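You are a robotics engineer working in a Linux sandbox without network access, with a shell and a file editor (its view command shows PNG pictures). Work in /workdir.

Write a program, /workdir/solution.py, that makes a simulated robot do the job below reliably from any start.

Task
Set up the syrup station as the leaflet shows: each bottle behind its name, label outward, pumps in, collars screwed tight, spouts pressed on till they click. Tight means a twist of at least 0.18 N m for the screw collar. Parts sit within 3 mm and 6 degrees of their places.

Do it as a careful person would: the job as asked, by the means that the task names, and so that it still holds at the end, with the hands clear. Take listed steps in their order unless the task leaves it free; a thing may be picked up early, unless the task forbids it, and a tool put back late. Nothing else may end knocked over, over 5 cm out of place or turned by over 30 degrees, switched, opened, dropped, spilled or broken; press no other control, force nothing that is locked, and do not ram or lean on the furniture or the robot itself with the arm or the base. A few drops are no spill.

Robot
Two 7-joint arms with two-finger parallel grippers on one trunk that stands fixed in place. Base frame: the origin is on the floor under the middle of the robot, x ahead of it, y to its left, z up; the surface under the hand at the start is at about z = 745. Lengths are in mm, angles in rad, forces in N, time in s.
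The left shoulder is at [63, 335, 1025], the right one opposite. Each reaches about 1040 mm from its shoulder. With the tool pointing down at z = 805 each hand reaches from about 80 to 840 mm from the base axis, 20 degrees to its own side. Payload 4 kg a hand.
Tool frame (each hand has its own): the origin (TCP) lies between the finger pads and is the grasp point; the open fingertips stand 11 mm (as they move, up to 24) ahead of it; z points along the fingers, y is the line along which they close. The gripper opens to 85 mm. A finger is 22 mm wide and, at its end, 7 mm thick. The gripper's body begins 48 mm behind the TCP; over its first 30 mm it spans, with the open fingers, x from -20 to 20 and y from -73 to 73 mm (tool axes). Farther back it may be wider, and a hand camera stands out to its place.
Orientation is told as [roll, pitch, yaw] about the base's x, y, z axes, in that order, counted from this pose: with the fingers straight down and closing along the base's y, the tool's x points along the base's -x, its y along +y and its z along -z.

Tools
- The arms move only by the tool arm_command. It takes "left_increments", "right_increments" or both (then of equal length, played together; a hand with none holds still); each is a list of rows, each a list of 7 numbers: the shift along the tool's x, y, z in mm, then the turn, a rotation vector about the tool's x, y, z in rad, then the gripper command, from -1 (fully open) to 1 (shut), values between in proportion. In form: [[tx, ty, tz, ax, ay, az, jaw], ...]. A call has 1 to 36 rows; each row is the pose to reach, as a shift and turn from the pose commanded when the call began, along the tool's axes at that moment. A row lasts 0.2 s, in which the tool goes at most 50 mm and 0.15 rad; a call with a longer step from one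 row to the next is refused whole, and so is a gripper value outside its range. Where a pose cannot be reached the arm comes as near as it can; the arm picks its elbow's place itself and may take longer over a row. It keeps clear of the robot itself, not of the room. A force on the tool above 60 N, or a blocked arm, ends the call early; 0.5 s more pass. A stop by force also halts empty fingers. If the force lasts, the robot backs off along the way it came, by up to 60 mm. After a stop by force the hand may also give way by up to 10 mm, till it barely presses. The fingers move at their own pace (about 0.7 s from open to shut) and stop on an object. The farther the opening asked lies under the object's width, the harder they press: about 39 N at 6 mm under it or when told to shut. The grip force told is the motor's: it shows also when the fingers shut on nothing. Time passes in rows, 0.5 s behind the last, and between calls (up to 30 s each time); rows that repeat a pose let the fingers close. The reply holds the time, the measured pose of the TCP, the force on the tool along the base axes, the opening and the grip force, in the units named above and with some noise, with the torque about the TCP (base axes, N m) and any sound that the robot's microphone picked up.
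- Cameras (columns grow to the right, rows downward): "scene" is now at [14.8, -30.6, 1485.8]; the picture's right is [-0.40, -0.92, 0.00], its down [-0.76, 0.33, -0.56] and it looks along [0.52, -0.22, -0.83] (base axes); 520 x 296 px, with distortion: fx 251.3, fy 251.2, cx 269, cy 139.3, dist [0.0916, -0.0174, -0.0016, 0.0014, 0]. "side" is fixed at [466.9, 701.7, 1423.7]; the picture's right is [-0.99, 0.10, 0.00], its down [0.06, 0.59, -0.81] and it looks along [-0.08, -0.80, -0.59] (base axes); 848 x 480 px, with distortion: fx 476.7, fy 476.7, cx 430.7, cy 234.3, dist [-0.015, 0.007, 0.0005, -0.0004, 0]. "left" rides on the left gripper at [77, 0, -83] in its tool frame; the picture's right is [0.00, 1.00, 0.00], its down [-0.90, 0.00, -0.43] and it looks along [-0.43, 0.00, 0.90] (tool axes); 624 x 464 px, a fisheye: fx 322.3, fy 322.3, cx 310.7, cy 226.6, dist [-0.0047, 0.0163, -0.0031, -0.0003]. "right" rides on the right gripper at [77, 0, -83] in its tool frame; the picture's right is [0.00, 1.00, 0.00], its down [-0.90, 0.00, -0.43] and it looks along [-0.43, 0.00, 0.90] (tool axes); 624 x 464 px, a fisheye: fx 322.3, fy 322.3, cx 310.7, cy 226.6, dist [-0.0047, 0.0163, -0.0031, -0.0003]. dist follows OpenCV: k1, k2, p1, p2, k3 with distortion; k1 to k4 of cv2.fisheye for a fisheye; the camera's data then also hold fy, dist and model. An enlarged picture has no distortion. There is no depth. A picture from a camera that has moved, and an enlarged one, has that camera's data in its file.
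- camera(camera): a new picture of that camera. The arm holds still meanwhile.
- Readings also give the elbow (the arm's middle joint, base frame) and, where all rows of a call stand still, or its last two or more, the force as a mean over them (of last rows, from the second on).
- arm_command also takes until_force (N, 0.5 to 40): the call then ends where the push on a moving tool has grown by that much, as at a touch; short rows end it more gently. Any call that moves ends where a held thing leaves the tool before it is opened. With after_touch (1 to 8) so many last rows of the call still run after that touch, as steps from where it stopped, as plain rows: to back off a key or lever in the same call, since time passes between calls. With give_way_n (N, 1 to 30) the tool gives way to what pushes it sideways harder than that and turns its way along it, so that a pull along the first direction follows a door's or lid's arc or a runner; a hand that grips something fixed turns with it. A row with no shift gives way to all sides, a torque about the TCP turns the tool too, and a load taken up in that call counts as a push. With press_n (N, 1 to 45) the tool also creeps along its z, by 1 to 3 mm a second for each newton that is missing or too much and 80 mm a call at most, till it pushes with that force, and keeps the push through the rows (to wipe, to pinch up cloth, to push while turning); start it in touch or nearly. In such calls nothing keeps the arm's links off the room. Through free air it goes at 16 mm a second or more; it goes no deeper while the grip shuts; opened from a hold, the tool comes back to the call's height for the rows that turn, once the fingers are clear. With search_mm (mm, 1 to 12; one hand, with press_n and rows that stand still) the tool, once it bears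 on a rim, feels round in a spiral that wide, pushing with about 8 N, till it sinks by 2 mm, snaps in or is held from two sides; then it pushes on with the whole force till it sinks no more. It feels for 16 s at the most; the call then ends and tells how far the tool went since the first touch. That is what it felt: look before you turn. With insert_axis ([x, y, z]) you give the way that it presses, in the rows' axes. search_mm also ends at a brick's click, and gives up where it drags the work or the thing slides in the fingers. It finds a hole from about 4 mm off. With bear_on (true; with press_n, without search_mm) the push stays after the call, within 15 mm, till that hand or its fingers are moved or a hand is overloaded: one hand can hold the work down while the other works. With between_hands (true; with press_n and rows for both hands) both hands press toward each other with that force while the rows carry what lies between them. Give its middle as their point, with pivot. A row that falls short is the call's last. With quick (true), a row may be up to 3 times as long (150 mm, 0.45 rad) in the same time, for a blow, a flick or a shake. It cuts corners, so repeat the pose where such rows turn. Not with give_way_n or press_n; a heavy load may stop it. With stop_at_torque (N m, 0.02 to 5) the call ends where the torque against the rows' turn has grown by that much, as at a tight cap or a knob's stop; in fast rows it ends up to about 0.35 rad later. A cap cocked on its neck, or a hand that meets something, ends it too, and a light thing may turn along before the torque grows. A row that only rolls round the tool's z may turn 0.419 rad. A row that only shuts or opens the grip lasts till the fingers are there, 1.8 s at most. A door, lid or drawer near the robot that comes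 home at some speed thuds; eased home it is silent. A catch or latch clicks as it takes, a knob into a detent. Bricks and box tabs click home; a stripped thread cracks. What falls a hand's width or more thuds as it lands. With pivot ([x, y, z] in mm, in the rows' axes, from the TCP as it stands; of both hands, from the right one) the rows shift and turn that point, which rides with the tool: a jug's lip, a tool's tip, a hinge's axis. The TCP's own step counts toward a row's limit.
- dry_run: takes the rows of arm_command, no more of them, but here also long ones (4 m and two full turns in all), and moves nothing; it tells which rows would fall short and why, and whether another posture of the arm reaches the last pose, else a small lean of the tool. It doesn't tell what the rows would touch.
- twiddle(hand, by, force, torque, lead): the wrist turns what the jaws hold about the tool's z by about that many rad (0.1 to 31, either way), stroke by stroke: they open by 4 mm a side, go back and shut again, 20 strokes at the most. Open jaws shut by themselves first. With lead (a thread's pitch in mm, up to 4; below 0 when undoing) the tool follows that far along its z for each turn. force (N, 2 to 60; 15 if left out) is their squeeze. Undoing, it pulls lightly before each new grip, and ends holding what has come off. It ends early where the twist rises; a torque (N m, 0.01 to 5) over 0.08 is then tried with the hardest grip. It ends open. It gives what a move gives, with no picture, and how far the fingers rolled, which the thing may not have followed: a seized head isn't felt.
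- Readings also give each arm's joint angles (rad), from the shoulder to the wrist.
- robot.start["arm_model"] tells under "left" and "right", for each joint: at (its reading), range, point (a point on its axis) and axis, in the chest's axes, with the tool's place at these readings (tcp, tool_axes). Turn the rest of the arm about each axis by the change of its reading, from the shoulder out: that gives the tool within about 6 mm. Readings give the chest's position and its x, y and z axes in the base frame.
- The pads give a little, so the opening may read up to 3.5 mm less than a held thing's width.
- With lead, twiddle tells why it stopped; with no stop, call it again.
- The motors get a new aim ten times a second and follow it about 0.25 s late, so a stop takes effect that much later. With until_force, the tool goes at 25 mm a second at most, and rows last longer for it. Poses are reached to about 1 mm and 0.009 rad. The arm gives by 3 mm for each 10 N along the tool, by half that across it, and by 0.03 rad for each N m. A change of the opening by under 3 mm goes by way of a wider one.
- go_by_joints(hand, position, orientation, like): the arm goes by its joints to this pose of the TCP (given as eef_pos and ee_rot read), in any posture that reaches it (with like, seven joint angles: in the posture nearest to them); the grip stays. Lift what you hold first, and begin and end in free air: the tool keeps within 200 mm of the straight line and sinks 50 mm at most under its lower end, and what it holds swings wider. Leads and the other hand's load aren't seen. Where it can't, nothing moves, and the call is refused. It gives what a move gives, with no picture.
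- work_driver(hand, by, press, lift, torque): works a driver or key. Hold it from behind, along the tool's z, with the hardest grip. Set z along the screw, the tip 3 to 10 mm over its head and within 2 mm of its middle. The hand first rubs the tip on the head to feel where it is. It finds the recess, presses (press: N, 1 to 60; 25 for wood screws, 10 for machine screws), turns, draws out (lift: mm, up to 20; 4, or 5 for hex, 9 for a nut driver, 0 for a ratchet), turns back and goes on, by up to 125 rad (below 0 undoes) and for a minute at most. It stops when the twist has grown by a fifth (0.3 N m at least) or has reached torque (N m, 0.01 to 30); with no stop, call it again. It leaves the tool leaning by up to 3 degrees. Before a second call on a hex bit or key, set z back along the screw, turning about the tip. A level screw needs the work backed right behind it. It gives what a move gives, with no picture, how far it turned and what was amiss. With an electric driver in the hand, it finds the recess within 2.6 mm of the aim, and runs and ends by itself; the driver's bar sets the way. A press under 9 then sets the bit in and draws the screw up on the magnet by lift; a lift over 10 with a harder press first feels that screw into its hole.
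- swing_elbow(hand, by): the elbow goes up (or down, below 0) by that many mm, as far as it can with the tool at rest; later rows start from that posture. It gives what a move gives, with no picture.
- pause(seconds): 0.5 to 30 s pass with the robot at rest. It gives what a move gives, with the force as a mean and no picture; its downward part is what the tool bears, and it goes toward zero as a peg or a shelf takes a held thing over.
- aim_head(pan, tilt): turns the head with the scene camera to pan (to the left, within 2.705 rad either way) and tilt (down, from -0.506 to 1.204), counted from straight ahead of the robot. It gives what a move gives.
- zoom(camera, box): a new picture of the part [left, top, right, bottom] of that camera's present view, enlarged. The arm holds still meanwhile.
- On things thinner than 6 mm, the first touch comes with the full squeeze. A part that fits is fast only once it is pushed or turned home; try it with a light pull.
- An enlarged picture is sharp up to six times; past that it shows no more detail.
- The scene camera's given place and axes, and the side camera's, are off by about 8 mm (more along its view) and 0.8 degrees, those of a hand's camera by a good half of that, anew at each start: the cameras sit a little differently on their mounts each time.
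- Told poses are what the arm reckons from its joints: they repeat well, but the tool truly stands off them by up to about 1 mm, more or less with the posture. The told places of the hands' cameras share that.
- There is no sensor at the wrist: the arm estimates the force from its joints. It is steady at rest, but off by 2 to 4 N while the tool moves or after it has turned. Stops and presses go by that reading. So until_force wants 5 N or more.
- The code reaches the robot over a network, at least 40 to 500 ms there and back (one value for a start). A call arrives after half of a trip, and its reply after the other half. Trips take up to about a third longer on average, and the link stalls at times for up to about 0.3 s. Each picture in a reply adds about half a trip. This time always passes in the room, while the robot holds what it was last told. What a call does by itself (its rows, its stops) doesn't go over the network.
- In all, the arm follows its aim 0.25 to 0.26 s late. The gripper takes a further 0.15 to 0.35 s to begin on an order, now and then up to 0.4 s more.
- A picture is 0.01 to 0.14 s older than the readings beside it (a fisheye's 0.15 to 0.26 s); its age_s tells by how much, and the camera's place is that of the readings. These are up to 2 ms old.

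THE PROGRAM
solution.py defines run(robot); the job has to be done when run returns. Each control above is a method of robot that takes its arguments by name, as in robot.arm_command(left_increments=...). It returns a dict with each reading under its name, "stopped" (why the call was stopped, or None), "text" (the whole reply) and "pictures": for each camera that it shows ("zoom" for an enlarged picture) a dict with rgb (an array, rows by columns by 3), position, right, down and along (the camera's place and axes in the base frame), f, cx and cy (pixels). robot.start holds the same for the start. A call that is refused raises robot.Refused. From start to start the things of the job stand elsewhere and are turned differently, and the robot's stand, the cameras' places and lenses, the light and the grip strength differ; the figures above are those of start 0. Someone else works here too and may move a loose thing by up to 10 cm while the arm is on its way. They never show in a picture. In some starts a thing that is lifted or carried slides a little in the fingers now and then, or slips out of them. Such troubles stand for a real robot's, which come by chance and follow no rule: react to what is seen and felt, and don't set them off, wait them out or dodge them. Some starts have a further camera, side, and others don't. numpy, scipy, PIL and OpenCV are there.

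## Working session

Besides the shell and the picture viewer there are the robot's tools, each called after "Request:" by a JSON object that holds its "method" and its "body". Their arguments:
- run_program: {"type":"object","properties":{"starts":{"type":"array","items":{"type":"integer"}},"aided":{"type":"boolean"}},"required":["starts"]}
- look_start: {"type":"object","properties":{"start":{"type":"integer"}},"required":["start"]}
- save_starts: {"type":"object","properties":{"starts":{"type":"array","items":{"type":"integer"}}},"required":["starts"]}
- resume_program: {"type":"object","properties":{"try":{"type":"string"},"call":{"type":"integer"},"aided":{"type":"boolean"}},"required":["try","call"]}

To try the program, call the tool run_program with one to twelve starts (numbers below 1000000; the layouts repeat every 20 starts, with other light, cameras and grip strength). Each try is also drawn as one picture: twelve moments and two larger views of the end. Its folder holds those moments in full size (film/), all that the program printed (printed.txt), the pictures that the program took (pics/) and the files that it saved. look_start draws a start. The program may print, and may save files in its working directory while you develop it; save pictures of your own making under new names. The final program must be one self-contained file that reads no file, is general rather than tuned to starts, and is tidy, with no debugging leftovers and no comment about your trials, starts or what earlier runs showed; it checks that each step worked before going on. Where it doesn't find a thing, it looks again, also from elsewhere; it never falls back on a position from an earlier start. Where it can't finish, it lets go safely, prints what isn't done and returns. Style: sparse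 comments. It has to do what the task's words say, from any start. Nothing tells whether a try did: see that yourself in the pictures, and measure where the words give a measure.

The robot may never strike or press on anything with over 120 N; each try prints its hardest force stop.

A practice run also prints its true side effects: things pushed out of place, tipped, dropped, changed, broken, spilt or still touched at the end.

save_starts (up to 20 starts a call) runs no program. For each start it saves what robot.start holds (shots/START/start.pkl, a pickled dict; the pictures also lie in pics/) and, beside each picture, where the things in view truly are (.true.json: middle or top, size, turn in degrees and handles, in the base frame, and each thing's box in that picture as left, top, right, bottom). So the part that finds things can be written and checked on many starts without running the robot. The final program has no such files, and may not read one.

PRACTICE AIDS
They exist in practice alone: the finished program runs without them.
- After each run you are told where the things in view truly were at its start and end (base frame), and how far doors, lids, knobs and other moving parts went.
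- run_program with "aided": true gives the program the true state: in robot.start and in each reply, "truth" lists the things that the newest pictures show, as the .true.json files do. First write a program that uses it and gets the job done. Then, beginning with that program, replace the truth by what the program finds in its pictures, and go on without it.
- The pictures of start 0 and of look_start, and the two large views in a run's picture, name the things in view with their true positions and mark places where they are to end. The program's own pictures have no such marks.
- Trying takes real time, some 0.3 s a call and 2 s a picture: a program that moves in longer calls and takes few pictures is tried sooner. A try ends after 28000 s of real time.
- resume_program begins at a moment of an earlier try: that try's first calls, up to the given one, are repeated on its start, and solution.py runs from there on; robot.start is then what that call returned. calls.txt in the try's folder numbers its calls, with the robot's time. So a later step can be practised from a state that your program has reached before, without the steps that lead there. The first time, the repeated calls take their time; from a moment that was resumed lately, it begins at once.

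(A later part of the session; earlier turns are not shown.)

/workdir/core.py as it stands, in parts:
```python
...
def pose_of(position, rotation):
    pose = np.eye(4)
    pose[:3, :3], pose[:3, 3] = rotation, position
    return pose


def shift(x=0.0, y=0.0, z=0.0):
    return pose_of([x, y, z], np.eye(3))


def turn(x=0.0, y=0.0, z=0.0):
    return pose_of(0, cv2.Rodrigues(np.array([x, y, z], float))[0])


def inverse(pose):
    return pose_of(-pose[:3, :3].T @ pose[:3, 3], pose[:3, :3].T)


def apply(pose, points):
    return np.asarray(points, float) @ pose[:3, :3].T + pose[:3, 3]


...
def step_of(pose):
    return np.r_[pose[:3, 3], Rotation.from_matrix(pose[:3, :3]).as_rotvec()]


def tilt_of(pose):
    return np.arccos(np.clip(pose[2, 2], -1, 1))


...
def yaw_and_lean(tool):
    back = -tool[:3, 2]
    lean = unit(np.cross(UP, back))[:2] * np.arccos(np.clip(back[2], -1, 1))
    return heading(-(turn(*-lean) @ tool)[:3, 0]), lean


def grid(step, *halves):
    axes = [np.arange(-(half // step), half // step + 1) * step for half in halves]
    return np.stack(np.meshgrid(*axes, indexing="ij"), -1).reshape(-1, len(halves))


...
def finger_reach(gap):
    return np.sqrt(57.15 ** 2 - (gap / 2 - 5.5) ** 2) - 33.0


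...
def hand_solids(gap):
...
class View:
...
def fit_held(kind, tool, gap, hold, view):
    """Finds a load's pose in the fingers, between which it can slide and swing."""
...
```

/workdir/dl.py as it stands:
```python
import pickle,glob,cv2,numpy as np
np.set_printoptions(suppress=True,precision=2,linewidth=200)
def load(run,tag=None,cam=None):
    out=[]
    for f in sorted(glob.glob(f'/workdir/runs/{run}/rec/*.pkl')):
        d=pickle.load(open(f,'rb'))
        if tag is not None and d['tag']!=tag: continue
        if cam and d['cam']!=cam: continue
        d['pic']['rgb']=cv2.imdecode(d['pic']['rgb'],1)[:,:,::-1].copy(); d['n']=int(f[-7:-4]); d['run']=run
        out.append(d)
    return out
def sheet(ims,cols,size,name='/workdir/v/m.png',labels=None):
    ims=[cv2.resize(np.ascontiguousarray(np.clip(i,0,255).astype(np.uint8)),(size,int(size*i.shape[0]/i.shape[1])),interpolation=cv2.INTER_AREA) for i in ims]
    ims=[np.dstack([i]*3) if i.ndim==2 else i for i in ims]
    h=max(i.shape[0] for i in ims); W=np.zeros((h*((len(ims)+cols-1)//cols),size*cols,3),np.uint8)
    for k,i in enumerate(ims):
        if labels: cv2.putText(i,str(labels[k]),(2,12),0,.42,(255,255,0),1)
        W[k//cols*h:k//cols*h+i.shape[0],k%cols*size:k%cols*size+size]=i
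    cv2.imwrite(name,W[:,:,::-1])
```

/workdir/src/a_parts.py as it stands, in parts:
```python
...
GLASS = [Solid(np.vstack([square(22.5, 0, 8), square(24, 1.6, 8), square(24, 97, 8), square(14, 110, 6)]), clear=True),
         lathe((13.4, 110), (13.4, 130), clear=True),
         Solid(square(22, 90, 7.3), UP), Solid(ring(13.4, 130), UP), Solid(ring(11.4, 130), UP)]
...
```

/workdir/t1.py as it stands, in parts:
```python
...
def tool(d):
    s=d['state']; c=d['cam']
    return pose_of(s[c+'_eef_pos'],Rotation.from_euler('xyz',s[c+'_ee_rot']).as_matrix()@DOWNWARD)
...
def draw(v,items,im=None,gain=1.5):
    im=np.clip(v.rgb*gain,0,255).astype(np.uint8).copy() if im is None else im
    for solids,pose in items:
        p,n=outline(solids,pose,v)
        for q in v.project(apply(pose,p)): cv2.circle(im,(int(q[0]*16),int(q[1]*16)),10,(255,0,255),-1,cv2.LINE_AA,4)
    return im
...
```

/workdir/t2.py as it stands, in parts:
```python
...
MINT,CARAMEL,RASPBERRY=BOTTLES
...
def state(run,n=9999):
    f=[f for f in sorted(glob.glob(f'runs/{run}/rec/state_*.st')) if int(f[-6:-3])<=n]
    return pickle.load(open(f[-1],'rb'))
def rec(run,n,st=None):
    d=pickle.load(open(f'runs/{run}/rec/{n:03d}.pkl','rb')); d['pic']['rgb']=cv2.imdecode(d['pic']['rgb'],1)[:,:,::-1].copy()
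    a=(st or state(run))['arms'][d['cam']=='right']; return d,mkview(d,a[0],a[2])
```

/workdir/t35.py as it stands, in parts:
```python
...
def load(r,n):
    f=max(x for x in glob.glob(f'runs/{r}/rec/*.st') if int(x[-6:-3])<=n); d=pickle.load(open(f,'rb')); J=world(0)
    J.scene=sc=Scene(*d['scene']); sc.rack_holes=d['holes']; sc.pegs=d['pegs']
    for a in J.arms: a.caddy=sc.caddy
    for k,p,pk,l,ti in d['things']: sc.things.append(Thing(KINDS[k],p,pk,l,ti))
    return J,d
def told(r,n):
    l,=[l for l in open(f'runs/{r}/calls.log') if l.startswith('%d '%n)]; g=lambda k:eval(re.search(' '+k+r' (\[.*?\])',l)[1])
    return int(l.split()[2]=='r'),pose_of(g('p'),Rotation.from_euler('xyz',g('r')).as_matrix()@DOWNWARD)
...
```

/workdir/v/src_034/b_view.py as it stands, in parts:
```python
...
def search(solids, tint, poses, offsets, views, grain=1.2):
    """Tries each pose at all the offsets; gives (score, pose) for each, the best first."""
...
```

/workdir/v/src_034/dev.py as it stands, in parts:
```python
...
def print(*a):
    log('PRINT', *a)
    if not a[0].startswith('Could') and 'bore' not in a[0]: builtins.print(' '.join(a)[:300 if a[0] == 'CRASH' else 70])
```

View /workdir/m1.png

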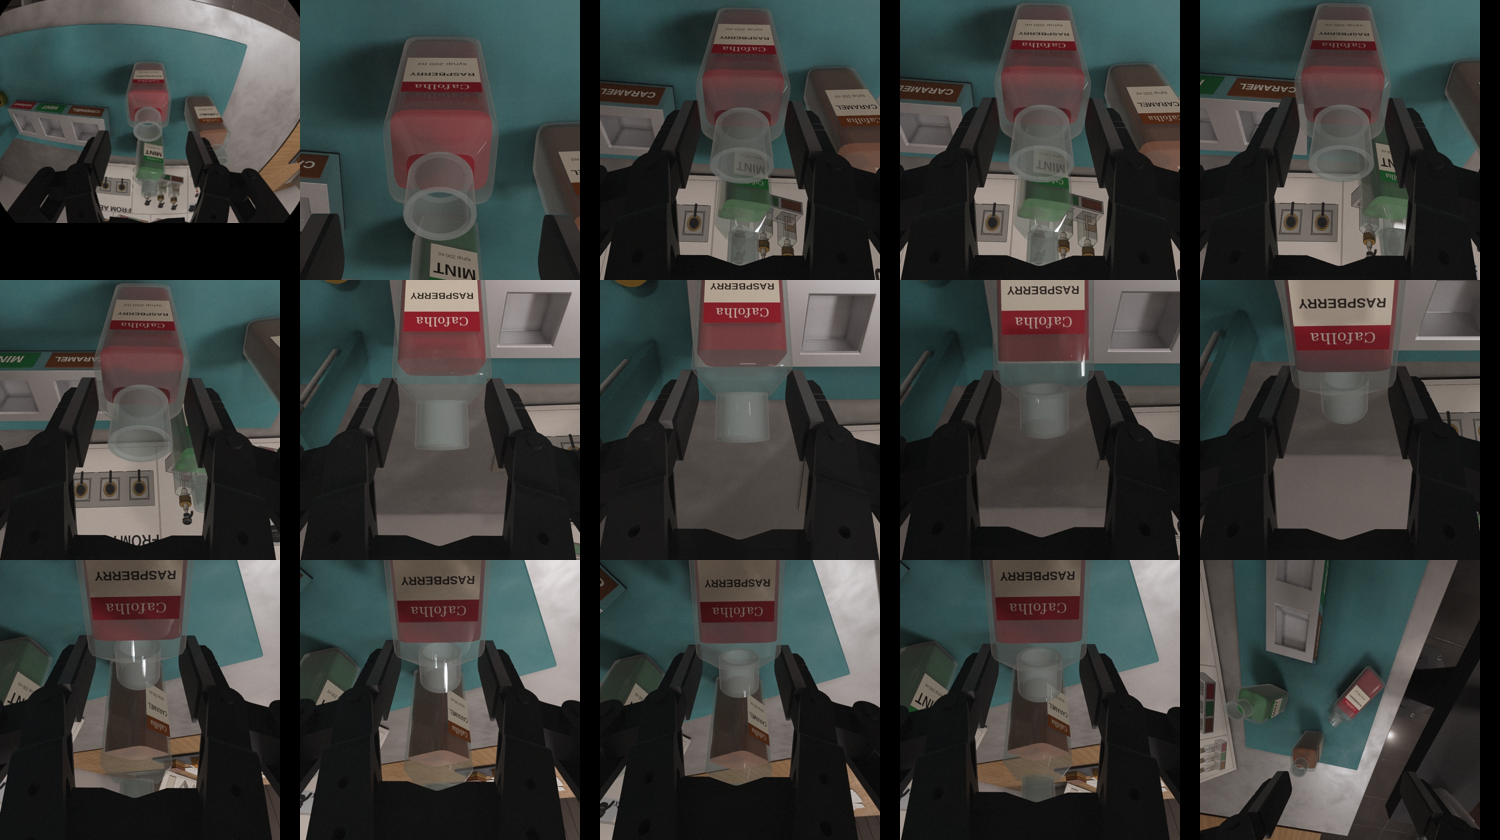

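```bash
cd /workdir && cat runs/034_start203/pics/096_zoom.json | cut -c1-900; echo; cat src/b_view.py | sed -n 1,110p; cat src/dev.py; cat src/x_res.py
```

```text
{"position": [432.1, -156.9, 971.0], "right": [-0.0074, 0.9998, 0.0176], "down": [0.8278, -0.0038, 0.5612], "along": [0.5611, 0.0188, -0.8276], "f": 486.9, "cx": 319.0, "cy": 153.4, "age_s": 0.204}



class View:
    def __init__(self, picture, fix=np.eye(4), blockers=(), white=np.ones(3)):
        axes = np.array([picture["right"], picture["down"], picture["along"]], float).T
        self.told = pose_of(picture["position"], Rotation.from_matrix(axes).as_matrix())
        self.pose = self.told @ fix
        self.focal = np.array([picture["f"], picture.get("fy", picture["f"])], float)
        self.centre = np.array([picture["cx"], picture["cy"]], float)
        self.model, self.dist = picture.get("model"), picture.get("dist")
        self.rgb = np.asarray(picture["rgb"], np.float32)
        self.size = np.array(self.rgb.shape[1::-1])
        self.blockers, self.white = list(blockers), white
        self.maps = {}

    @property
    def eye(self):
        return self.pose[:3, 3]

    def behind(self, bodies):
        view = copy.copy(self)
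        view.blockers = self.blockers + bodies
        return view

    def project(self, points):
        p = (np.asarray(points, float) - self.eye) @ self.pose[:3, :3]
        xy = p[..., :2] / np.maximum(p[..., 2:], 1.0)
        if self.model == "fisheye":
            r = np.maximum(norm(xy), 1e-9)[..., None]
            t = np.arctan(r)
            xy = xy / r * t * np.polyval([*self.dist[::-1], 1], t * t)
        elif self.dist is not None:
            k1, k2, p1, p2, k3 = self.dist
            r2 = np.minimum((xy ** 2).sum(-1, keepdims=True), 2.5)
            skew = np.array([p2, p1])
            xy = xy * (np.polyval([k3, k2, k1, 1], r2) + 2 * (xy @ skew)[..., None]) + r2 * skew
        return xy * self.focal + self.centre

    def box_around(self, points):
        pixels = self.project(points)
        middle = np.clip((pixels.min(0) + pixels.max(0)) / 2, 20, self.size - 20)
        half = np.maximum(np.ptp(pixels, axis=0) / 2, 40)
        return np.r_[np.maximum(middle - half, 0), np.minimum(middle + half, self.size)].astype(int).tolist()

    def scale(self, point):
        """Pixels to the mm at a point."""
        return norm(self.project(point + self.pose[:3, 0]) - self.project(point))

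    def sees(self, points, margin=1.5):
        pixels = self.project(points)
        seen = (pixels > 3).all(1) & (pixels < self.size - 4).all(1)
        seen &= unit(points - self.eye) @ self.pose[:3, 2] > 0.5
        for pose, solids in self.blockers:
            seen &= ~hidden(solids, apply(inverse(pose), self.eye), apply(inverse(pose), points), margin)
        return seen

    @property
    def colour(self):
        """Brightness, red less green, and blue less green."""
        if "colour" not in self.maps:
            rgb = cv2.GaussianBlur(self.rgb / np.float32(self.white), (0, 0), 1.0)
            rgb *= 85 / (np.median(rgb[::4, ::4].mean(2)) + 1)
            light = rgb.mean(2)
            hue = (rgb[..., [0, 2]] - rgb[..., [1]]) / (light[..., None] + 10)
            self.maps["colour"] = np.dstack([light / 120, hue])
        return self.maps["colour"]

    def tint(self, test):
        if test not in self.maps:
            self.maps[test] = np.float32(test(*np.moveaxis(self.colour, 2, 0)))
        return self.maps[test]

    def grain(self, blur):
        """The way that edges run, as a double angle."""
        if blur not in self.maps:
            smooth = cv2.GaussianBlur(self.colour, (0, 0), 0.6 * blur)
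            dy, dx = (d * blur for d in np.gradient(smooth, axis=(0, 1)))
            xx, yy, xy = (dx * dx).sum(2), (dy * dy).sum(2), (dx * dy).sum(2)
            field = np.dstack([xx - yy, 2 * xy]) / (xx + yy + 0.03 ** 2)[..., None]
            self.maps[blur] = cv2.GaussianBlur(field, (0, 0), 0.5 * blur)
        return self.maps[blur]

    def edges(self, pixels, normals, reach):
        """For each pixel, how far along its normal the likeliest edge lies, and its strength."""
        along = np.arange(-np.ceil(reach) - 1, np.ceil(reach) + 1.1, 0.5)
        profile = sample(self.colour, pixels[:, None] + along[:, None] * normals[:, None])
        strength = norm(profile[:, 2:] - profile[:, :-2])
        before, here, after = strength[:, :-2], strength[:, 1:-1], strength[:, 2:]
        peaks = np.sqrt(here) * (here >= before) * (here >= after)
        best = np.arange(len(pixels)), (peaks * np.exp(-0.5 * (along[2:-2] / reach) ** 2)).argmax(1)
        bend = np.minimum(before[best] - 2 * here[best] + after[best], -1e-6)
        between = np.clip((before[best] - after[best]) / (4 * bend), -0.25, 0.25)
        return along[2:-2][best[1]] + between, peaks[best] ** 2


def sample(image, pixels):
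    return cv2.remap(image, np.float32(pixels), None, cv2.INTER_LINEAR, borderMode=cv2.BORDER_REPLICATE)


def hidden(solids, eye, points, margin):
    result = np.zeros(len(points), bool)
    rays = unit(points - eye)
    for solid in solids:
        near = norm(np.cross(rays, solid.middle - eye)) < solid.radius + margin
        if solid.faces is None and near.any():
            result[near] |= solid.hides(eye, points[near], margin)
    return result


def outline(solids, pose, view, spacing=1.5):


import os, pickle, time, builtins, traceback
np.set_printoptions(suppress=True, precision=2, linewidth=200)
def log(*a):
    builtins.print(*a, file=open('log.txt', 'a'))
class Tap:
    def __init__(s, robot):
        s._r = robot; s.start = dict(robot.start); s.Refused = robot.Refused; s.n = 0; s.last = robot.start; s.truth = None
        if 'arm_model' not in s.start: s.start['arm_model'] = pickle.load(open('/workdir/shots/0/start.pkl', 'rb'))['arm_model']
        os.makedirs('rec', exist_ok=True); s.tag = ''
    def __getattr__(s, name):
        def f(**k):
            r = getattr(s._r, name)(**k); s.n += 1
            if 'left_eef_pos' in r: s.last = r
            if r.get('pictures'):
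                (c, p), = r['pictures'].items()
                s.truth = r.get('truth')
                q = dict(p); q['rgb'] = cv2.imencode('.png', np.asarray(p['rgb'])[:, :, ::-1])[1]
                pickle.dump(dict(pic=q, cam=k['camera'], truth=r.get('truth'), tag=s.tag, state={a: b for a, b in s.last.items() if a.startswith(('left_', 'right_'))}), open('rec/%03d.pkl' % s.n, 'wb'))
            side = 'left' if 'left_increments' in k or k.get('hand') == 'left' or k.get('camera') == 'left' else 'right'
            extra = [l[:160] for l in r['text'].split('\n') if not l.startswith(('time', 'left_', 'right_', 'chest', 'head', 'pictures', 'left joints', 'right joints', 'taken')) and 'cy of its own' not in l]
            opts = {a: b for a, b in k.items() if not a.endswith('increments')}
            g = lambda n: s.last[side + '_' + n]
            builtins.print(s.n, name, side[0], 't', s.last['time'], opts or '', *(() if name in ('camera', 'zoom', 'dry_run') else ('p', g('eef_pos'), 'r', g('ee_rot'), 'F', g('ft_force'), 'Tz', g('ft_torque')[2], 'gap', g('finger_gap'), g('grip_force'), 'el', g('elbow'), 'q', g('joint angles')[2:6], 'q7', g('joint angles')[6])), extra or '', file=open('calls.log', 'a'))
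            return r
        return f
TAP = None
def _true(kind, pose):
    if not TAP.truth: return ''
    mid = {'pump': [0, 0, -38], 'collar': [0, 0, 9], 'spout': [14.7, 0, 11]}.get(kind.name, [0, 0, 65])
    T = [t for t in TAP.truth if (t['name'] == 'syrup pump' if kind is PUMP else kind.name[:4] in t['name'])]
    if not T: return ''
    c = apply(pose, mid); t = min(T, key=lambda t: norm(c - t['centre']))
    return 'err %s yaw %.1f tilt %s' % (np.round(c - t['centre'], 1), np.degrees(wrap(heading(pose[:3, 0]) - np.radians(t['yaw'] - 90))) * bool(kind.symmetry), t['tilt'])
def _short(a):
    if isinstance(a, Thing): return a.kind.name[:4] + str(a.pose[:3, 3].round())
    if isinstance(a, Kind): return a.name[:4]
    if isinstance(a, Arm): return a.side[0]
    if isinstance(a, np.ndarray) and a.shape == (4, 4): return str(a[:3, 3].round(1)) + '/%.0f' % np.degrees(tilt_of(a))
    if isinstance(a, (list, tuple)): return '(' + ' '.join(map(_short, a)) + ')'
    if isinstance(a, (float, np.floating)): return '%.2f' % a
    return str(a)
def _wrap(name):
    f = getattr(Job, name)
    def g(self, *a, **k):
        old, TAP.tag = TAP.tag, name; t = time.process_time(); n = TAP.n
        try: r = f(self, *a, **k)
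        except Setback as e: log('#%d-%d t%.0f' % (n, TAP.n, TAP.last['time']), name, _short(a), 'SETBACK', e); raise
        finally: TAP.tag = old
        log('#%d-%d t%.0f' % (n, TAP.n, TAP.last['time']), name, _short(a), '' if r is None else '-> ' + _short(r), 'cpu %.1f' % (time.process_time() - t))
        if name in ('install', 'screw', 'calibrate'): _save(self)
        return r
    setattr(Job, name, g)
def _save(job):
    sc = job.scene
    pickle.dump(dict(arms=[(a.fix, a.caddy, a.lens.white, a.opening, a.aim) for a in job.arms], arm=job.arms.index(job.arm), names=[KINDS.index(k) for k in job.names],
                     scene=(sc.board, sc.half * 2, sc.caddy), holes=sc.rack_holes, pegs=sc.pegs, head=job.head_caddy, clicks=job.link.clicks, things=[(KINDS.index(t.kind), t.pose, t.pocket, t.label_known, t.proven) for t in sc.things], time=TAP.last['time']), open('rec/state_%03d.st' % TAP.n, 'wb'))
def _restore(job, path):
    d = pickle.load(open(path, 'rb'))
    for a, s in zip(job.arms, d['arms']): a.fix, a.caddy, a.lens.white, a.opening, a.aim = s
    job.arm = job.arms[d['arm']]; job.names = [KINDS[k] for k in d['names']]; job.scene = Scene(*d['scene']); job.scene.rack_holes = d['holes']
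    job.scene.pegs = d.get('pegs', [np.array([115, y, 0]) for y in (170, 238, 306)]); job.head_caddy = d.get('head', job.scene.caddy); job.head_view = View(job.link.call('camera', camera='scene')['pictures']['scene'])
    job.link.clicks = sum(KINDS[t[0]] is SPOUT and t[2] is not None for t in d['things'])
    for k, p, pk, l, ti in d['things']:
        job.scene.things.append(Thing(KINDS[k], p, pk, l, ti))
for _n in 'find_station calibrate touch_caddy hunt read_label plan take carry insert put_down install collar_depth stroke screw inspect relay survey'.split():
    if hasattr(Job, _n): _wrap(_n)
_fit_near, _fit_held, _run, _add = fit_near, fit_held, run, Scene.add
def fit_near(kind, pose, views, *a):
    s, p = _fit_near(kind, pose, views, *a); log('     near#%d' % TAP.n, kind.name[:4], '%.2f' % s, 'moved', (p - pose)[:3, 3].round(1), _true(kind, p)); return s, p
def fit_held(kind, tool, gap, hold, view):
    s, h = _fit_held(kind, tool, gap, hold, view)
    log('     held#%d' % TAP.n, kind.name[:4], '%.2f' % s, h[:3, 3].round(1), 'd', (h - hold)[:3, 3].round(1), np.degrees(step_of(h @ inverse(hold))[3:]).round(1), _true(kind, tool @ h)); return s, h
def _add2(self, kind, pose):
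    r = _add(self, kind, pose)
    if r: log('     found#%d' % TAP.n, kind.name[:4], _short(pose), _true(kind, pose))
    return r
Scene.add = _add2
_fit_fallen, _pof = fit_fallen, print_on_faces
def fit_fallen(kind, place, views):
    s, p = _fit_fallen(kind, place, views); log('     fallen#%d' % TAP.n, kind.name[:4], '%.2f' % s, _short(p), _true(kind, p)); return s, p
def print_on_faces(pose, view):
    a = _pof(pose, view); log('     print#%d' % TAP.n, TAP.tag, a.round(3).tolist()); return a
def run(robot):
    global TAP
    TAP = Tap(robot); log(os.getcwd())
    try: globals().get('dev_run', _run)(TAP)
    except Exception: log(traceback.format_exc()); print('CRASH', traceback.format_exc()[-300:])
    import resource
    log('END t', TAP.last['time'], 'calls', TAP.n, 'cpu', time.process_time(), 'MB', resource.getrusage(0).ru_maxrss // 1024)
def print(*a):
    log('PRINT', *a)
    if not a[0].startswith('Could') and 'bore' not in a[0]: builtins.print(' '.join(a)[:300 if a[0] == 'CRASH' else 70])
def dev_run(tap):
    job = Job(tap); path, lost = eval(open('/workdir/res.txt').read()); _restore(job, '/workdir/runs/' + path)
    for a in job.arms: a.aim = a.pose; a.opening = a.gap
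    for t in list(job.scene.things):
        if tilt_of(t.pose) > 0.5: job.lose(t)
    for name, near, seen in lost:
        kind, = [k for k in KINDS if k.name == name]
        if near: job.scene.things.remove(min(job.scene.loose(kind), key=lambda t: norm(t.pose[:2, 3] - near)))
        job.last_seen[kind] = np.array([*seen, 777.])
    if STOP := os.path.exists('/workdir/stop.txt') and open('/workdir/stop.txt').read().strip():
        sl = job.steps_left; job.steps_left = lambda: [s for s in sl() if STOP in s[0]]
    print('LEFT ' + str(job.work()))
```

```bash
cd /workdir && ./mk dev
```

```text
1720 core.py
```

Request:
{"method": "run_program", "body": {"starts": [203], "aided": true}}

```text
start 203: the program ran to its end; ended at 776 s after 435 calls; force stops 0; side effects: none; picture: runs/035_start203/film.png
truly, at the start (base frame, mm): caramel syrup bottle middle [465.0, 210.0, 822.0], turned -82.0 degrees; syrup pump middle [575.0, -270.0, 845.0], turned -90.0 degrees; mint syrup bottle middle [560.0, 130.0, 822.0], turned -102.0 degrees; syrup pump middle [575.0, -325.0, 845.0], turned -90.0 degrees; raspberry syrup bottle middle [415.0, 115.0, 822.0], turned -85.0 degrees; syrup pump middle [575.0, -380.0, 845.0], turned -90.0 degrees; screw collar middle [480.0, -245.0, 766.0], turned -90.0 degrees; pump spout middle [395.0, -245.0, 768.0], turned -90.0 degrees; screw collar middle [480.0, -313.0, 766.0], turned -90.0 degrees; pump spout middle [395.0, -313.0, 768.0], turned -90.0 degrees; screw collar middle [489.0, -385.0, 766.0], turned -69.0 degrees; pump spout middle [395.0, -381.0, 768.0], turned -90.0 degrees; syrup caddy middle [525.0, -75.0, 775.0], turned -90.0 degrees; syrup station leaflet middle [772.0, 152.0, 878.0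], turned -87.0 degrees; teal parts board middle [485.0, -75.0, 814.0], turned -90.0 degrees
truly, at the end (base frame, mm): caramel syrup bottle middle [526.0, 5.0, 830.0], turned -92.0 degrees; syrup pump middle [526.0, 5.0, 857.0], turned -94.0 degrees; mint syrup bottle middle [525.0, -75.0, 830.0], turned -91.0 degrees; syrup pump middle [526.0, -75.0, 857.0], turned -91.0 degrees; raspberry syrup bottle middle [525.0, -155.0, 830.0], turned -92.0 degrees; syrup pump middle [525.0, -155.0, 857.0], turned -105.0 degrees; screw collar middle [526.0, 5.0, 891.0], turned -107.0 degrees; pump spout middle [510.0, 5.0, 938.0], turned -90.0 degrees; screw collar middle [525.0, -75.0, 891.0], turned -13.0 degrees; pump spout middle [510.0, -75.0, 938.0], turned -90.0 degrees; screw collar middle [525.0, -155.0, 891.0], turned -22.0 degrees; pump spout middle [510.0, -155.0, 938.0], turned -89.0 degrees
The syrup station is set up.
```

```bash
cd /workdir && grep -n -m60 '' runs/035_start203/log.txt | sed -n 22,60p | cut -c1-190; python - <<'E'
from t8 import *
import json
d='runs/034_start203/pics/'
def pic(n):
    f=glob.glob(d+'%03d_*.png'%n)[0]; p=json.load(open(f[:-4]+'.json')); p['rgb']=cv2.imread(f)[:,:,::-1]; return p
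mount=pose_of([77,0,-83],np.array([[0,1,0],[-.9026,0,-.4305],[-.4305,0,.9026]]).T)
for n in (82,87,89,91,94,96,98,101,103,105,108,110,112):
    v=View(pic(n)); T=v.told@inverse(mount); y,l=yaw_and_lean(T)
    print(n,T[:3,3].round(),'yaw %.0f'%np.degrees(y),np.degrees(l).round())
E
```

```text
22:     near#56 rasp 0.83 moved [-0.3 -0.8  0. ] err [ 0.1 -0.6  0.1] yaw 180.0 tilt 0
23:     print#56 read_label [0.001, nan, nan, nan]
24:     near#60 rasp 0.82 moved [-0.1  1.1  0. ] err [-0.   0.5  0.1] yaw 180.0 tilt 0
25:     print#60 read_label [nan, nan, 0.138, nan]
26:#51-60 t113 read_label (rasp[415. 116. 757.])  cpu 0.4
27:#60-60 t113 plan (rasp[415. 116. 757.] ((0 [ 524.8 -154.8  765.1]/0))) -> (l [14.7  0.  90.5]/170 48 [ 0. 80.  8.]/0) cpu 0.2
28:     near#65 rasp 0.80 moved [0.5 0.  0. ] err [0.5 0.6 0.1] yaw 0.2 tilt 0
29:#60-67 t124 take (rasp[415. 116. 757.] l [14.7  0.  90.5]/170 48)  cpu 0.3
30:     held#69 rasp 0.83 [14.2  0.8 89.6] d [-0.6 -0.  -0.3] [ 0.2 -0.1  0.3] err [0.6 0.4 0.3] yaw -0.1 tilt 0
31:     held#71 rasp 0.84 [14.2  0.9 89.7] d [-0.   0.   0.1] [ 0. -0.  0.] err [0.8 0.7 1. ] yaw -0.1 tilt 0
32:     held#73 rasp 0.81 [14.3  0.6 89.7] d [ 0.1 -0.2  0. ] [ 0.  -0.   0.1] err [0.9 0.3 0.4] yaw -0.2 tilt 0
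33:     held#75 rasp 0.78 [14.3  0.9 89.5] d [ 0.   0.2 -0.2] [-0.  -0.1  0. ] err [1.1 0.5 0.2] yaw -0.2 tilt 0
34:#67-75 t132 carry ([ 524.8 -154.8  809.1]/0)  cpu 1.1
35:#75-79 t140 insert ([ 524.8 -154.8  765.1]/0 2)  cpu 0.0
36:     near#80 rasp 0.77 moved [-0.2 -0.3  0. ] err [ 0.6 -0.1  0.1] yaw -0.1 tilt 0
37:#51-80 t140 install (((rasp 2) (mint 1) (cara 0)))  cpu 2.0
38:#80-80 t140 hunt ((mint cara))  cpu 0.0
39:     near#84 mint 0.75 moved [-0.6  0.6  0. ] err [0.1 0.5 0.1] yaw -90.0 tilt 0
40:     print#84 read_label [nan, 0.152, nan, nan]
41:#80-84 t145 read_label (mint[560. 131. 757.])  cpu 0.2
42:#84-84 t145 plan (mint[560. 131. 757.] ((0 [524.9 -74.8 765.1]/0))) -> (l [ 0.   0.  90.1]/180 48 [0. 0. 8.]/0) cpu 0.1
43:     near#89 mint 0.81 moved [-0.5  0.2  0. ] err [-0.3  0.8  0.1] yaw 0.1 tilt 0
44:#84-91 t157 take (mint[560. 131. 757.] l [ 0.   0.  90.1]/180 48)  cpu 0.2
45:     held#93 mint 0.76 [-0.2  0.2 90.3] d [-0.1 -0.  -0.2] [ 0.2 -0.2  0. ] err [-0.7  1.   0.5] yaw 0.0 tilt 0
46:     held#95 mint 0.74 [-0.2  0.3 90.3] d [ 0.   0.1 -0. ] [ 0.1 -0.   0. ] err [-0.9  0.1 -0.1] yaw -0.2 tilt 0
47:     held#97 mint 0.75 [ 0.2  0.2 89.9] d [ 0.3 -0.2 -0.3] [-0.   0.1  0. ] err [-0.9  0.2  0.2] yaw -0.3 tilt 0
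48:#91-97 t163 carry ([524.9 -74.8 809.1]/0)  cpu 1.0
49:#97-101 t170 insert ([524.9 -74.8 765.1]/0 1)  cpu 0.0
50:     near#102 mint 0.76 moved [0.2 0.2 0. ] err [-0.9  0.4  0.1] yaw 0.2 tilt 0
51:#80-102 t170 install (((mint 1) (cara 0)))  cpu 1.6
52:#102-102 t170 hunt ((cara))  cpu 0.0
53:     near#107 cara 0.88 moved [-1.2 -0.   0. ] err [-0.8  0.2  0.1] yaw -89.9 tilt 0
54:     print#107 read_label [nan, nan, 0.002, nan]
55:     near#111 cara 0.81 moved [ 1.3 -0.9  0. ] err [ 0.5 -0.7  0.1] yaw -90.3 tilt 0
56:     print#111 read_label [0.002, nan, nan, nan]
57:     near#114 cara 0.81 moved [-0.5  0.2  0. ] err [ 0.  -0.5  0.1] yaw -89.9 tilt 0
58:     print#114 read_label [nan, nan, nan, 0.002]
59:#102-114 t188 read_label (cara[465. 210. 757.])  cpu 0.6
60:#114-114 t188 plan (cara[465. 210. 757.] ((0 [525.    5.2 765.1]/0))) -> (l [ 0.   0.  90.1]/180 48 [  0. -80.   8.]/0) cpu 0.1
82 [400. 115. 928.] yaw 5 [  1. -10.]
87 [415. 116. 875.] yaw 6 [  1. -10.]
89 [415. 116. 875.] yaw 6 [  1. -10.]
91 [423.  72. 875.] yaw 5 [  1. -10.]
94 [423.  70. 901.] yaw 0 [ 1. -9.]
96 [ 521. -155.  901.] yaw 0 [ 1. -9.]
98 [ 531. -155.  887.] yaw 0 [2. 1.]
101 [ 524. -155.  873.] yaw 0 [  1. -11.]
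103 [ 518. -154.  861.] yaw -0 [  0. -23.]
105 [403. 102. 839.] yaw 60 [17. -9.]
108 [403. 102. 840.] yaw 60 [14. -7.]
110 [404. 103. 844.] yaw 60 [10. -6.]
112 [404. 104. 848.] yaw 60 [15. -8.]
```

```bash
cd /workdir && sed -n 110,219p src/b_view.py; cat t2.py | head -40; grep -h 'held#' runs/03[023]*/log.txt runs/02[0-9]*/log.txt | python -c "
import sys,re,numpy as np
for l in sys.stdin:
    m=re.search(r'held#\d+ (\w+) (\S+) \[.*?\] d \[(.*?)\] \[(.*?)\](.*)',l)
    d=np.array(m[3].split(),float); a=np.array(m[4].split(),float)
    if m[1] in('mint','cara','rasp') and (abs(a).max()>3 or abs(d).max()>5): print(m[1],m[2],d,a,m[5])
" | head -60
```

```text
def outline(solids, pose, view, spacing=1.5):
    """The points of a thing at which a view shows edges, with their normals in the picture."""
    eye = apply(inverse(pose), view.eye)
    points, normals = [np.zeros((0, 3))], [np.zeros((0, 2))]
    for solid in solids:
        if solid.faces is not None and unit(eye - solid.middle) @ solid.faces < 0.1:
            continue
        pixels = view.project(apply(pose, solid.corners))
        hull = cv2.convexHull(np.float32(pixels), returnPoints=False)[:, 0]
        a, b = hull, np.roll(hull, -1)
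        sides = solid.corners[b] - solid.corners[a]
        lengths = norm(np.cross(sides, unit(eye - solid.middle)))
        ends = np.cumsum(lengths)
        at = np.arange(spacing / 2, ends[-1], spacing)
        k = np.searchsorted(ends, at)
        points.append(solid.corners[b[k]] - sides[k] * ((ends[k] - at) / lengths[k])[:, None])
        normals.append(unit(pixels[b[k]] - pixels[a[k]])[:, ::-1] * [1, -1])
    points, normals = np.vstack(points), np.vstack(normals)
    seen = view.sees(apply(pose, points)) & ~hidden([s for s in solids if not s.clear], eye, points, -0.15)
    return points[seen], normals[seen]


def matches(solids, pose, view, reach):
    points, normals = outline(solids, pose, view)
    if len(points) < 8:
        return None
    pixels, scale = view.project(apply(pose, points)), view.scale(apply(pose, points.mean(0)))
    offset, strength = view.edges(pixels, normals, max(2.0, reach * scale))
    return points, pixels + offset[:, None] * normals, normals / scale, ramp(strength, 0.01, 0.04)


def misses(match, pose, view):
    points, found, normals, weight = match
    return ((view.project(apply(pose, points)) - found) * normals).sum(1) * weight


def refine(solids, pose, views, slack, reaches):
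    """Fits a pose to the edges. The rows of slack are the steps (base axes) that it may take."""
    def moved(x):
        step = x @ slack
        return pose_of(pose[:3, 3] + step[:3], turn(*step[3:])[:3, :3] @ pose[:3, :3])

    x = np.zeros(len(slack))
    for reach in reaches:
        found = [(match, view) for view in views if (match := matches(solids, moved(x), view, reach))]
        x = least_squares(lambda x: np.concatenate([0.5 * x] + [misses(m, moved(x), v) for m, v in found]),
                          x, loss="cauchy", f_scale=reach / 3, max_nfev=8).x
    return moved(x)


def support(solids, pose, views):
    """The share of a thing's visible outline on which the pictures have an edge."""
    hits, count = 0.0, 10
    for view in views:
        points, normals = outline(solids, pose, view)
        if len(points):
            near = max(1.0, 0.4 * view.scale(apply(pose, points.mean(0))))
            offset, strength = view.edges(view.project(apply(pose, points)), normals, 3 * near)
            errors = offset - grid(0.5, *[1.5 * (len(views) > 1)] * 2) @ normals.T * near  # views disagree a little
            hits += (ramp(abs(errors), 1.4 * near, 0.7 * near) @ ramp(strength, 0.01, 0.025)).max()
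            count += len(points)
    return hits / count


def search(solids, tint, poses, offsets, views, grain=1.2):
    """Tries each pose at all the offsets; gives (score, pose) for each, the best first."""
    results = []
    for pose in poses:
        total, count = np.zeros(len(offsets)), 10
        for view in views:
            points, normals = outline(solids, pose, view, 2.5 * grain)
            if len(points) < 5:
                continue
            world = apply(pose, points)
            blur = max(1, round(grain * view.scale(world.mean(0))))
            pixels = view.project(world)
            slopes = np.array([view.project(world + axis) - pixels for axis in np.eye(3)])
            pixels = np.float32(pixels + np.tensordot(offsets, slopes, 1))
            nx, ny = normals.T
            total += np.tensordot(sample(view.grain(blur), pixels), np.c_[nx * nx - ny * ny, 2 * nx * ny])
            for side in (-1, 1):
                total -= side * sample(view.tint(tint), pixels + np.float32(side * 1.5 * blur * normals)).sum(1)
            count += len(points)
        results.append((total.max() / count, shift(*offsets[total.argmax()]) @ pose))
    return sorted(results, key=lambda result: -result[0])


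def spot_caddy(view, caddy):
    """The caddy's pose as one view alone has it, or None."""
    turned = [caddy @ shift(z=z) @ turn(z=angle) for angle in np.linspace(-0.09, 0.09, 7) for z in (-9, 0, 9)]
    fits = [refine(CADDY_TOP[:1], pose, [view], np.diag([9, 9, 9, 0.01, 0.01, 0.05]), (4, 2.5, 1.2, 0.8))
            for _, pose in search(CADDY_TOP, is_plain, turned, grid(3, 39, 39, 0), [view], 2.5)[:5]]
    best = max(fits, key=lambda pose: support(CADDY_TOP, pose, [view]))
    return best if support(CADDY_TOP[:1], best, [view]) > 0.65 else None


def calibrate(sightings, caddy, mount, height_slack):
    """Fits a camera's true place on its mount and the caddy's pose to several views at once."""
    def unpack(x):
        fix = nudge(x[:6] * [5, 5, 7, 0.008, 0.008, 0.008])
        for (_, view), sag in zip(sightings, x[10:].reshape(-1, 6) * [0.5, 0.5, 0.5, 0.0015, 0.0015, 0.003]):
            view.pose = view.told @ inverse(mount) @ nudge(sag) @ mount @ fix
        return caddy @ shift(*x[6:9] * [30, 30, height_slack]) @ turn(z=0.1 * x[9]), fix

    def errors(x):
        pose = unpack(x)[0]
        return np.concatenate([0.1 * x] + [0.3 * misses(match, pose, view) for match, view in sightings])

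    x = least_squares(errors, np.zeros(10 + 6 * len(sightings))).x
    return unpack(least_squares(errors, x, loss="soft_l1", f_scale=0.15).x)
from t1 import *
MINT,CARAMEL,RASPBERRY=BOTTLES
FIX=pickle.load(open('fix.pkl','rb'))
FREE=np.diag([5,5,5,.05,.05,.2])
def old(n,cam): return View(pickle.load(open(f'runs/004_start1/{n}.pkl','rb')),FIX['009_start1',cam][0])
def P(x,y,z,yaw): return shift(x,y,z)@turn(z=np.radians(yaw-90))
if __name__=='__main__':
    ims=[]
    for n,p in (('spout',P(455,-382,757,83)@shift(-15.5)),('spout2',P(445,-295,757,-90)@shift(-15.5)),('spout3',P(445,-295,757,-90)@shift(-15.5))):
        v=old(n,'right'); q=refine(SPOUT,p,[v],FREE); print(step_of(inverse(p)@q)); ims.append(draw(v,[(SPOUT,q)],gain=2.5))
    v=old('collar','right'); p=P(530,-363,757,0); q=refine(COLLAR,p,[v],FREE); print(step_of(inverse(p)@q)); ims.append(draw(v,[(COLLAR,q)]))
    for n in ('bottle','bottle3'):
        v=old(n,'left'); p=P(465,65,757,-85); q=refine(BOTTLE,p,[v],FREE/3); print(step_of(inverse(p)@q)); ims.append(draw(v,[(BOTTLE,q),([LIQUID,Solid(square(22,88,5),UP)],q)]))
    sheet(ims,3,624)
def truepose(t):
    n=t['name']; c=t['centre']; p=P(c[0],c[1],c[2],t['yaw'])
    return p@(shift(-15.5,0,-11) if 'spout' in n else shift(z=-9) if 'collar' in n else shift(z=-65) if 'bottle' in n else shift(z=38))
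def view_of(d):
    f,w,c=FIX[d['run'],d['cam']]; return mkview(d,f,w)
def target(d,name):
    return min((truepose(t) for t in d['truth'] if name in t['name']),key=lambda p:norm((p-tool(d))[:2,3]))
def state(run,n=9999):
    f=[f for f in sorted(glob.glob(f'runs/{run}/rec/state_*.st')) if int(f[-6:-3])<=n]
    return pickle.load(open(f[-1],'rb'))
def rec(run,n,st=None):
    d=pickle.load(open(f'runs/{run}/rec/{n:03d}.pkl','rb')); d['pic']['rgb']=cv2.imdecode(d['pic']['rgb'],1)[:,:,::-1].copy()
    a=(st or state(run))['arms'][d['cam']=='right']; return d,mkview(d,a[0],a[2])
mint 0.79 [-0.8 -0.3  5.2] [ 0.4 -0.3  0.1]  err [-0.6  1.  -0. ] yaw 0.1 tilt 0
cara 0.81 [-0.9  0.3 11.6] [-0.2 -1.  -0.3]  err [-0.8  0.8 -0.9] yaw 0.0 tilt 1
cara 0.76 [0.2 0.  5.4] [ 0.  -0.1 -0.1]  err [-1.   0.2 -0.8] yaw 0.5 tilt 0
mint 0.67 [ 6.7  1.1 -1.3] [-0.8  3.6  0.1]  err [-1.5 -0.9  0.6] yaw -0.4 tilt 2
cara 0.81 [-0.8 -0.1  6.2] [ 0.1 -0.4 -0. ]  err [-0.1 -0.5  0.8] yaw 0.4 tilt 0
cara 0.70 [ 5.7 -0.1 -1.4] [-0.5  3.7  0. ]  err [ 0.7 -0.5  1.4] yaw 0.4 tilt 2
rasp 0.83 [-0.6  0.2  6.3] [-0.4 -0.1  0. ]  err [-0.  -0.8  0.7] yaw -0.2 tilt 0
```

```bash
cd /workdir && cat t1.py | head -40; cat > t38.py <<'E'
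from t8 import *
import json
d='runs/034_start203/pics/'
def pic(n):
    f=glob.glob(d+'%03d_*.png'%n)[0]; p=json.load(open(f[:-4]+'.json')); p['rgb']=cv2.imread(f)[:,:,::-1]; return p
st=state('035_start203'); fix,_,white=st['arms'][0][:3]
dd,v0=rec('035_start203',75,st); mount=inverse(tool(dd))@v0.told
def held(n,gap=47):
    T=View(pic(n)).told@inverse(mount); return T,View(pic(n),fix,[(T,hand_solids(gap+4))],white)
if __name__=='__main__':
    T,v=held(87); h=inverse(T)@shift(415,116,757+24)@turn(z=np.radians(185)); ims=[]
    h[:3,3]=[14.2,.8,89.6]
    for n in (87,89,91,94,96,98,101,103,105,108,110,112):
        T,v=held(n); s,h=fit_held(RASPBERRY,T,47,h,v)
        pinch=shift(z=finger_reach(47)-8); h0=h if n==87 else h0
        poses=[T@pinch@turn(y=a)@inverse(pinch)@h0 for a in np.linspace(-1.5,1.5,101)]
        f=search(GLASS,is_red,poses,grid(1.5,15,0,24)@T[:3,:3].T,[v],.7)
        s2,h2=fit_held(RASPBERRY,T,47,inverse(T)@f[0][1],v)
        print(n,'%.2f'%s,h[:3,3].round(),np.degrees(step_of(h@inverse(h0))[4]).round(),'| %.2f'%s2,h2[:3,3].round(),np.degrees(step_of(h2@inverse(h0))[4]).round(),'pinch in bottle',apply(inverse(h2),pinch[:3,3]).round(),'tilt %.0f'%np.degrees(tilt_of(T@h2)),'low %.0f'%apply(T@h2,RASPBERRY.skin)[:,2].min())
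        if n in(94,96,98,101,103,105): ims.append(draw(v,[(GLASS,T@h2)]))
    sheet(ims,3,420)
E
python t38.py
```

```text
from dl import *
import time,sys
from core import *
def tool(d):
    s=d['state']; c=d['cam']
    return pose_of(s[c+'_eef_pos'],Rotation.from_euler('xyz',s[c+'_ee_rot']).as_matrix()@DOWNWARD)
def mkview(d,fix=np.eye(4),white=np.ones(3)):
    return View(d['pic'],fix,[(tool(d),hand_solids(d['state'][d['cam']+'_finger_gap']+4))] if d['cam'] in('left','right') else [],white)
def draw(v,items,im=None,gain=1.5):
    im=np.clip(v.rgb*gain,0,255).astype(np.uint8).copy() if im is None else im
    for solids,pose in items:
        p,n=outline(solids,pose,v)
        for q in v.project(apply(pose,p)): cv2.circle(im,(int(q[0]*16),int(q[1]*16)),10,(255,0,255),-1,cv2.LINE_AA,4)
    return im
RUNS=['009_start%d'%s for s in (1,5,8,9,15,16,17,19)]
if __name__=='__main__':
    FIX={}
    for r in RUNS:
        for cam in ('left','right'):
            D=load(r,'cal',cam); V=[mkview(d) for d in D]
            c=[t for t in D[0]['truth'] if 'caddy' in t['name']][0]['centre']
            true=shift(c[0],c[1],757)@turn(z=PI); t=time.time()
            g=true@shift(9,-8,0)@turn(z=.02); S=[(matches(CADDY_TOP[:1],spot_caddy(v,g),v,1.0),v) for v in V]; cad,fix=calibrate(S,g,inverse(tool(D[0]))@V[0].told,.2)
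            res=[np.std(misses(matches(CADDY_TOP[:1],cad,v,1),cad,v)) for v in V]
            pts=np.array([[x,y,36] for x in(-33,0,33) for y in(-113,-40,40,113)])
            w=np.array([np.median(sample(v.rgb,v.project(apply(cad,pts))[None])[0],0) for v in V]); w/=w.mean(1,keepdims=True)
            print(r,cam[0],step_of(inverse(true)@cad)[[0,1,2,5]]*[1,1,1,57],step_of(fix)*[1,1,1,57,57,57],np.array(res),np.array([support(CADDY_TOP[:1],cad,[v]) for v in V]),w.mean(0),round(time.time()-t,1))
            FIX[r,cam]=(fix,w.mean(0),cad)
    pickle.dump(FIX,open('fix.pkl','wb'))
87 0.39 [11. -1. 90.] 0.0 | 0.83 [ 20.   1. 115.] 1.0 pinch in bottle [ -2.   1. 104.] tilt 0 low 757
89 0.39 [11. -1. 90.] 0.0 | 0.84 [ 20.   1. 115.] 1.0 pinch in bottle [ -2.   1. 104.] tilt 0 low 757
91 0.40 [11. -1. 89.] 1.0 | 0.84 [ 19.   1. 115.] 1.0 pinch in bottle [ -2.   1. 104.] tilt 1 low 757
94 0.51 [11. -2. 91.] 1.0 | 0.83 [ 19.   1. 115.] 1.0 pinch in bottle [ -2.   1. 104.] tilt 1 low 783
96 0.39 [ 3. -4. 82.] -8.0 | 0.39 [ 83.  -1. 101.] 45.0 pinch in bottle [ 22.   1. 119.] tilt 45 low 772
98 0.36 [ 4. -4. 81.] -4.0 | 0.53 [ 69.  -1. 100.] 37.0 pinch in bottle [ 15.   1. 110.] tilt 47 low 770
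101 0.45 [ 5. -5. 70.] 3.0 | 0.50 [85. -1. 79.] 52.0 pinch in bottle [ 15.   1. 106.] tilt 50 low 762
103 0.49 [-8. -5. 55.] -9.0 | 0.48 [96. -0. 41.] 78.0 pinch in bottle [23.  2. 98.] tilt 64 low 764
105 0.58 [-4. -5. 58.] 8.0 | 0.40 [92. -1. 36.] 81.0 pinch in bottle [22.  1. 92.] tilt 70 low 752
108 0.57 [-5. -5. 57.] 7.0 | 0.52 [97. -1. 45.] 75.0 pinch in bottle [21.  1. 99.] tilt 68 low 748
110 0.54 [ 4. -5. 66.] 16.0 | 0.46 [90. -1. 50.] 74.0 pinch in bottle [24.  1. 94.] tilt 70 low 754
112 0.48 [ 2. -5. 67.] 14.0 | 0.53 [95. -1. 44.] 77.0 pinch in bottle [25.  1. 97.] tilt 69 low 756
```

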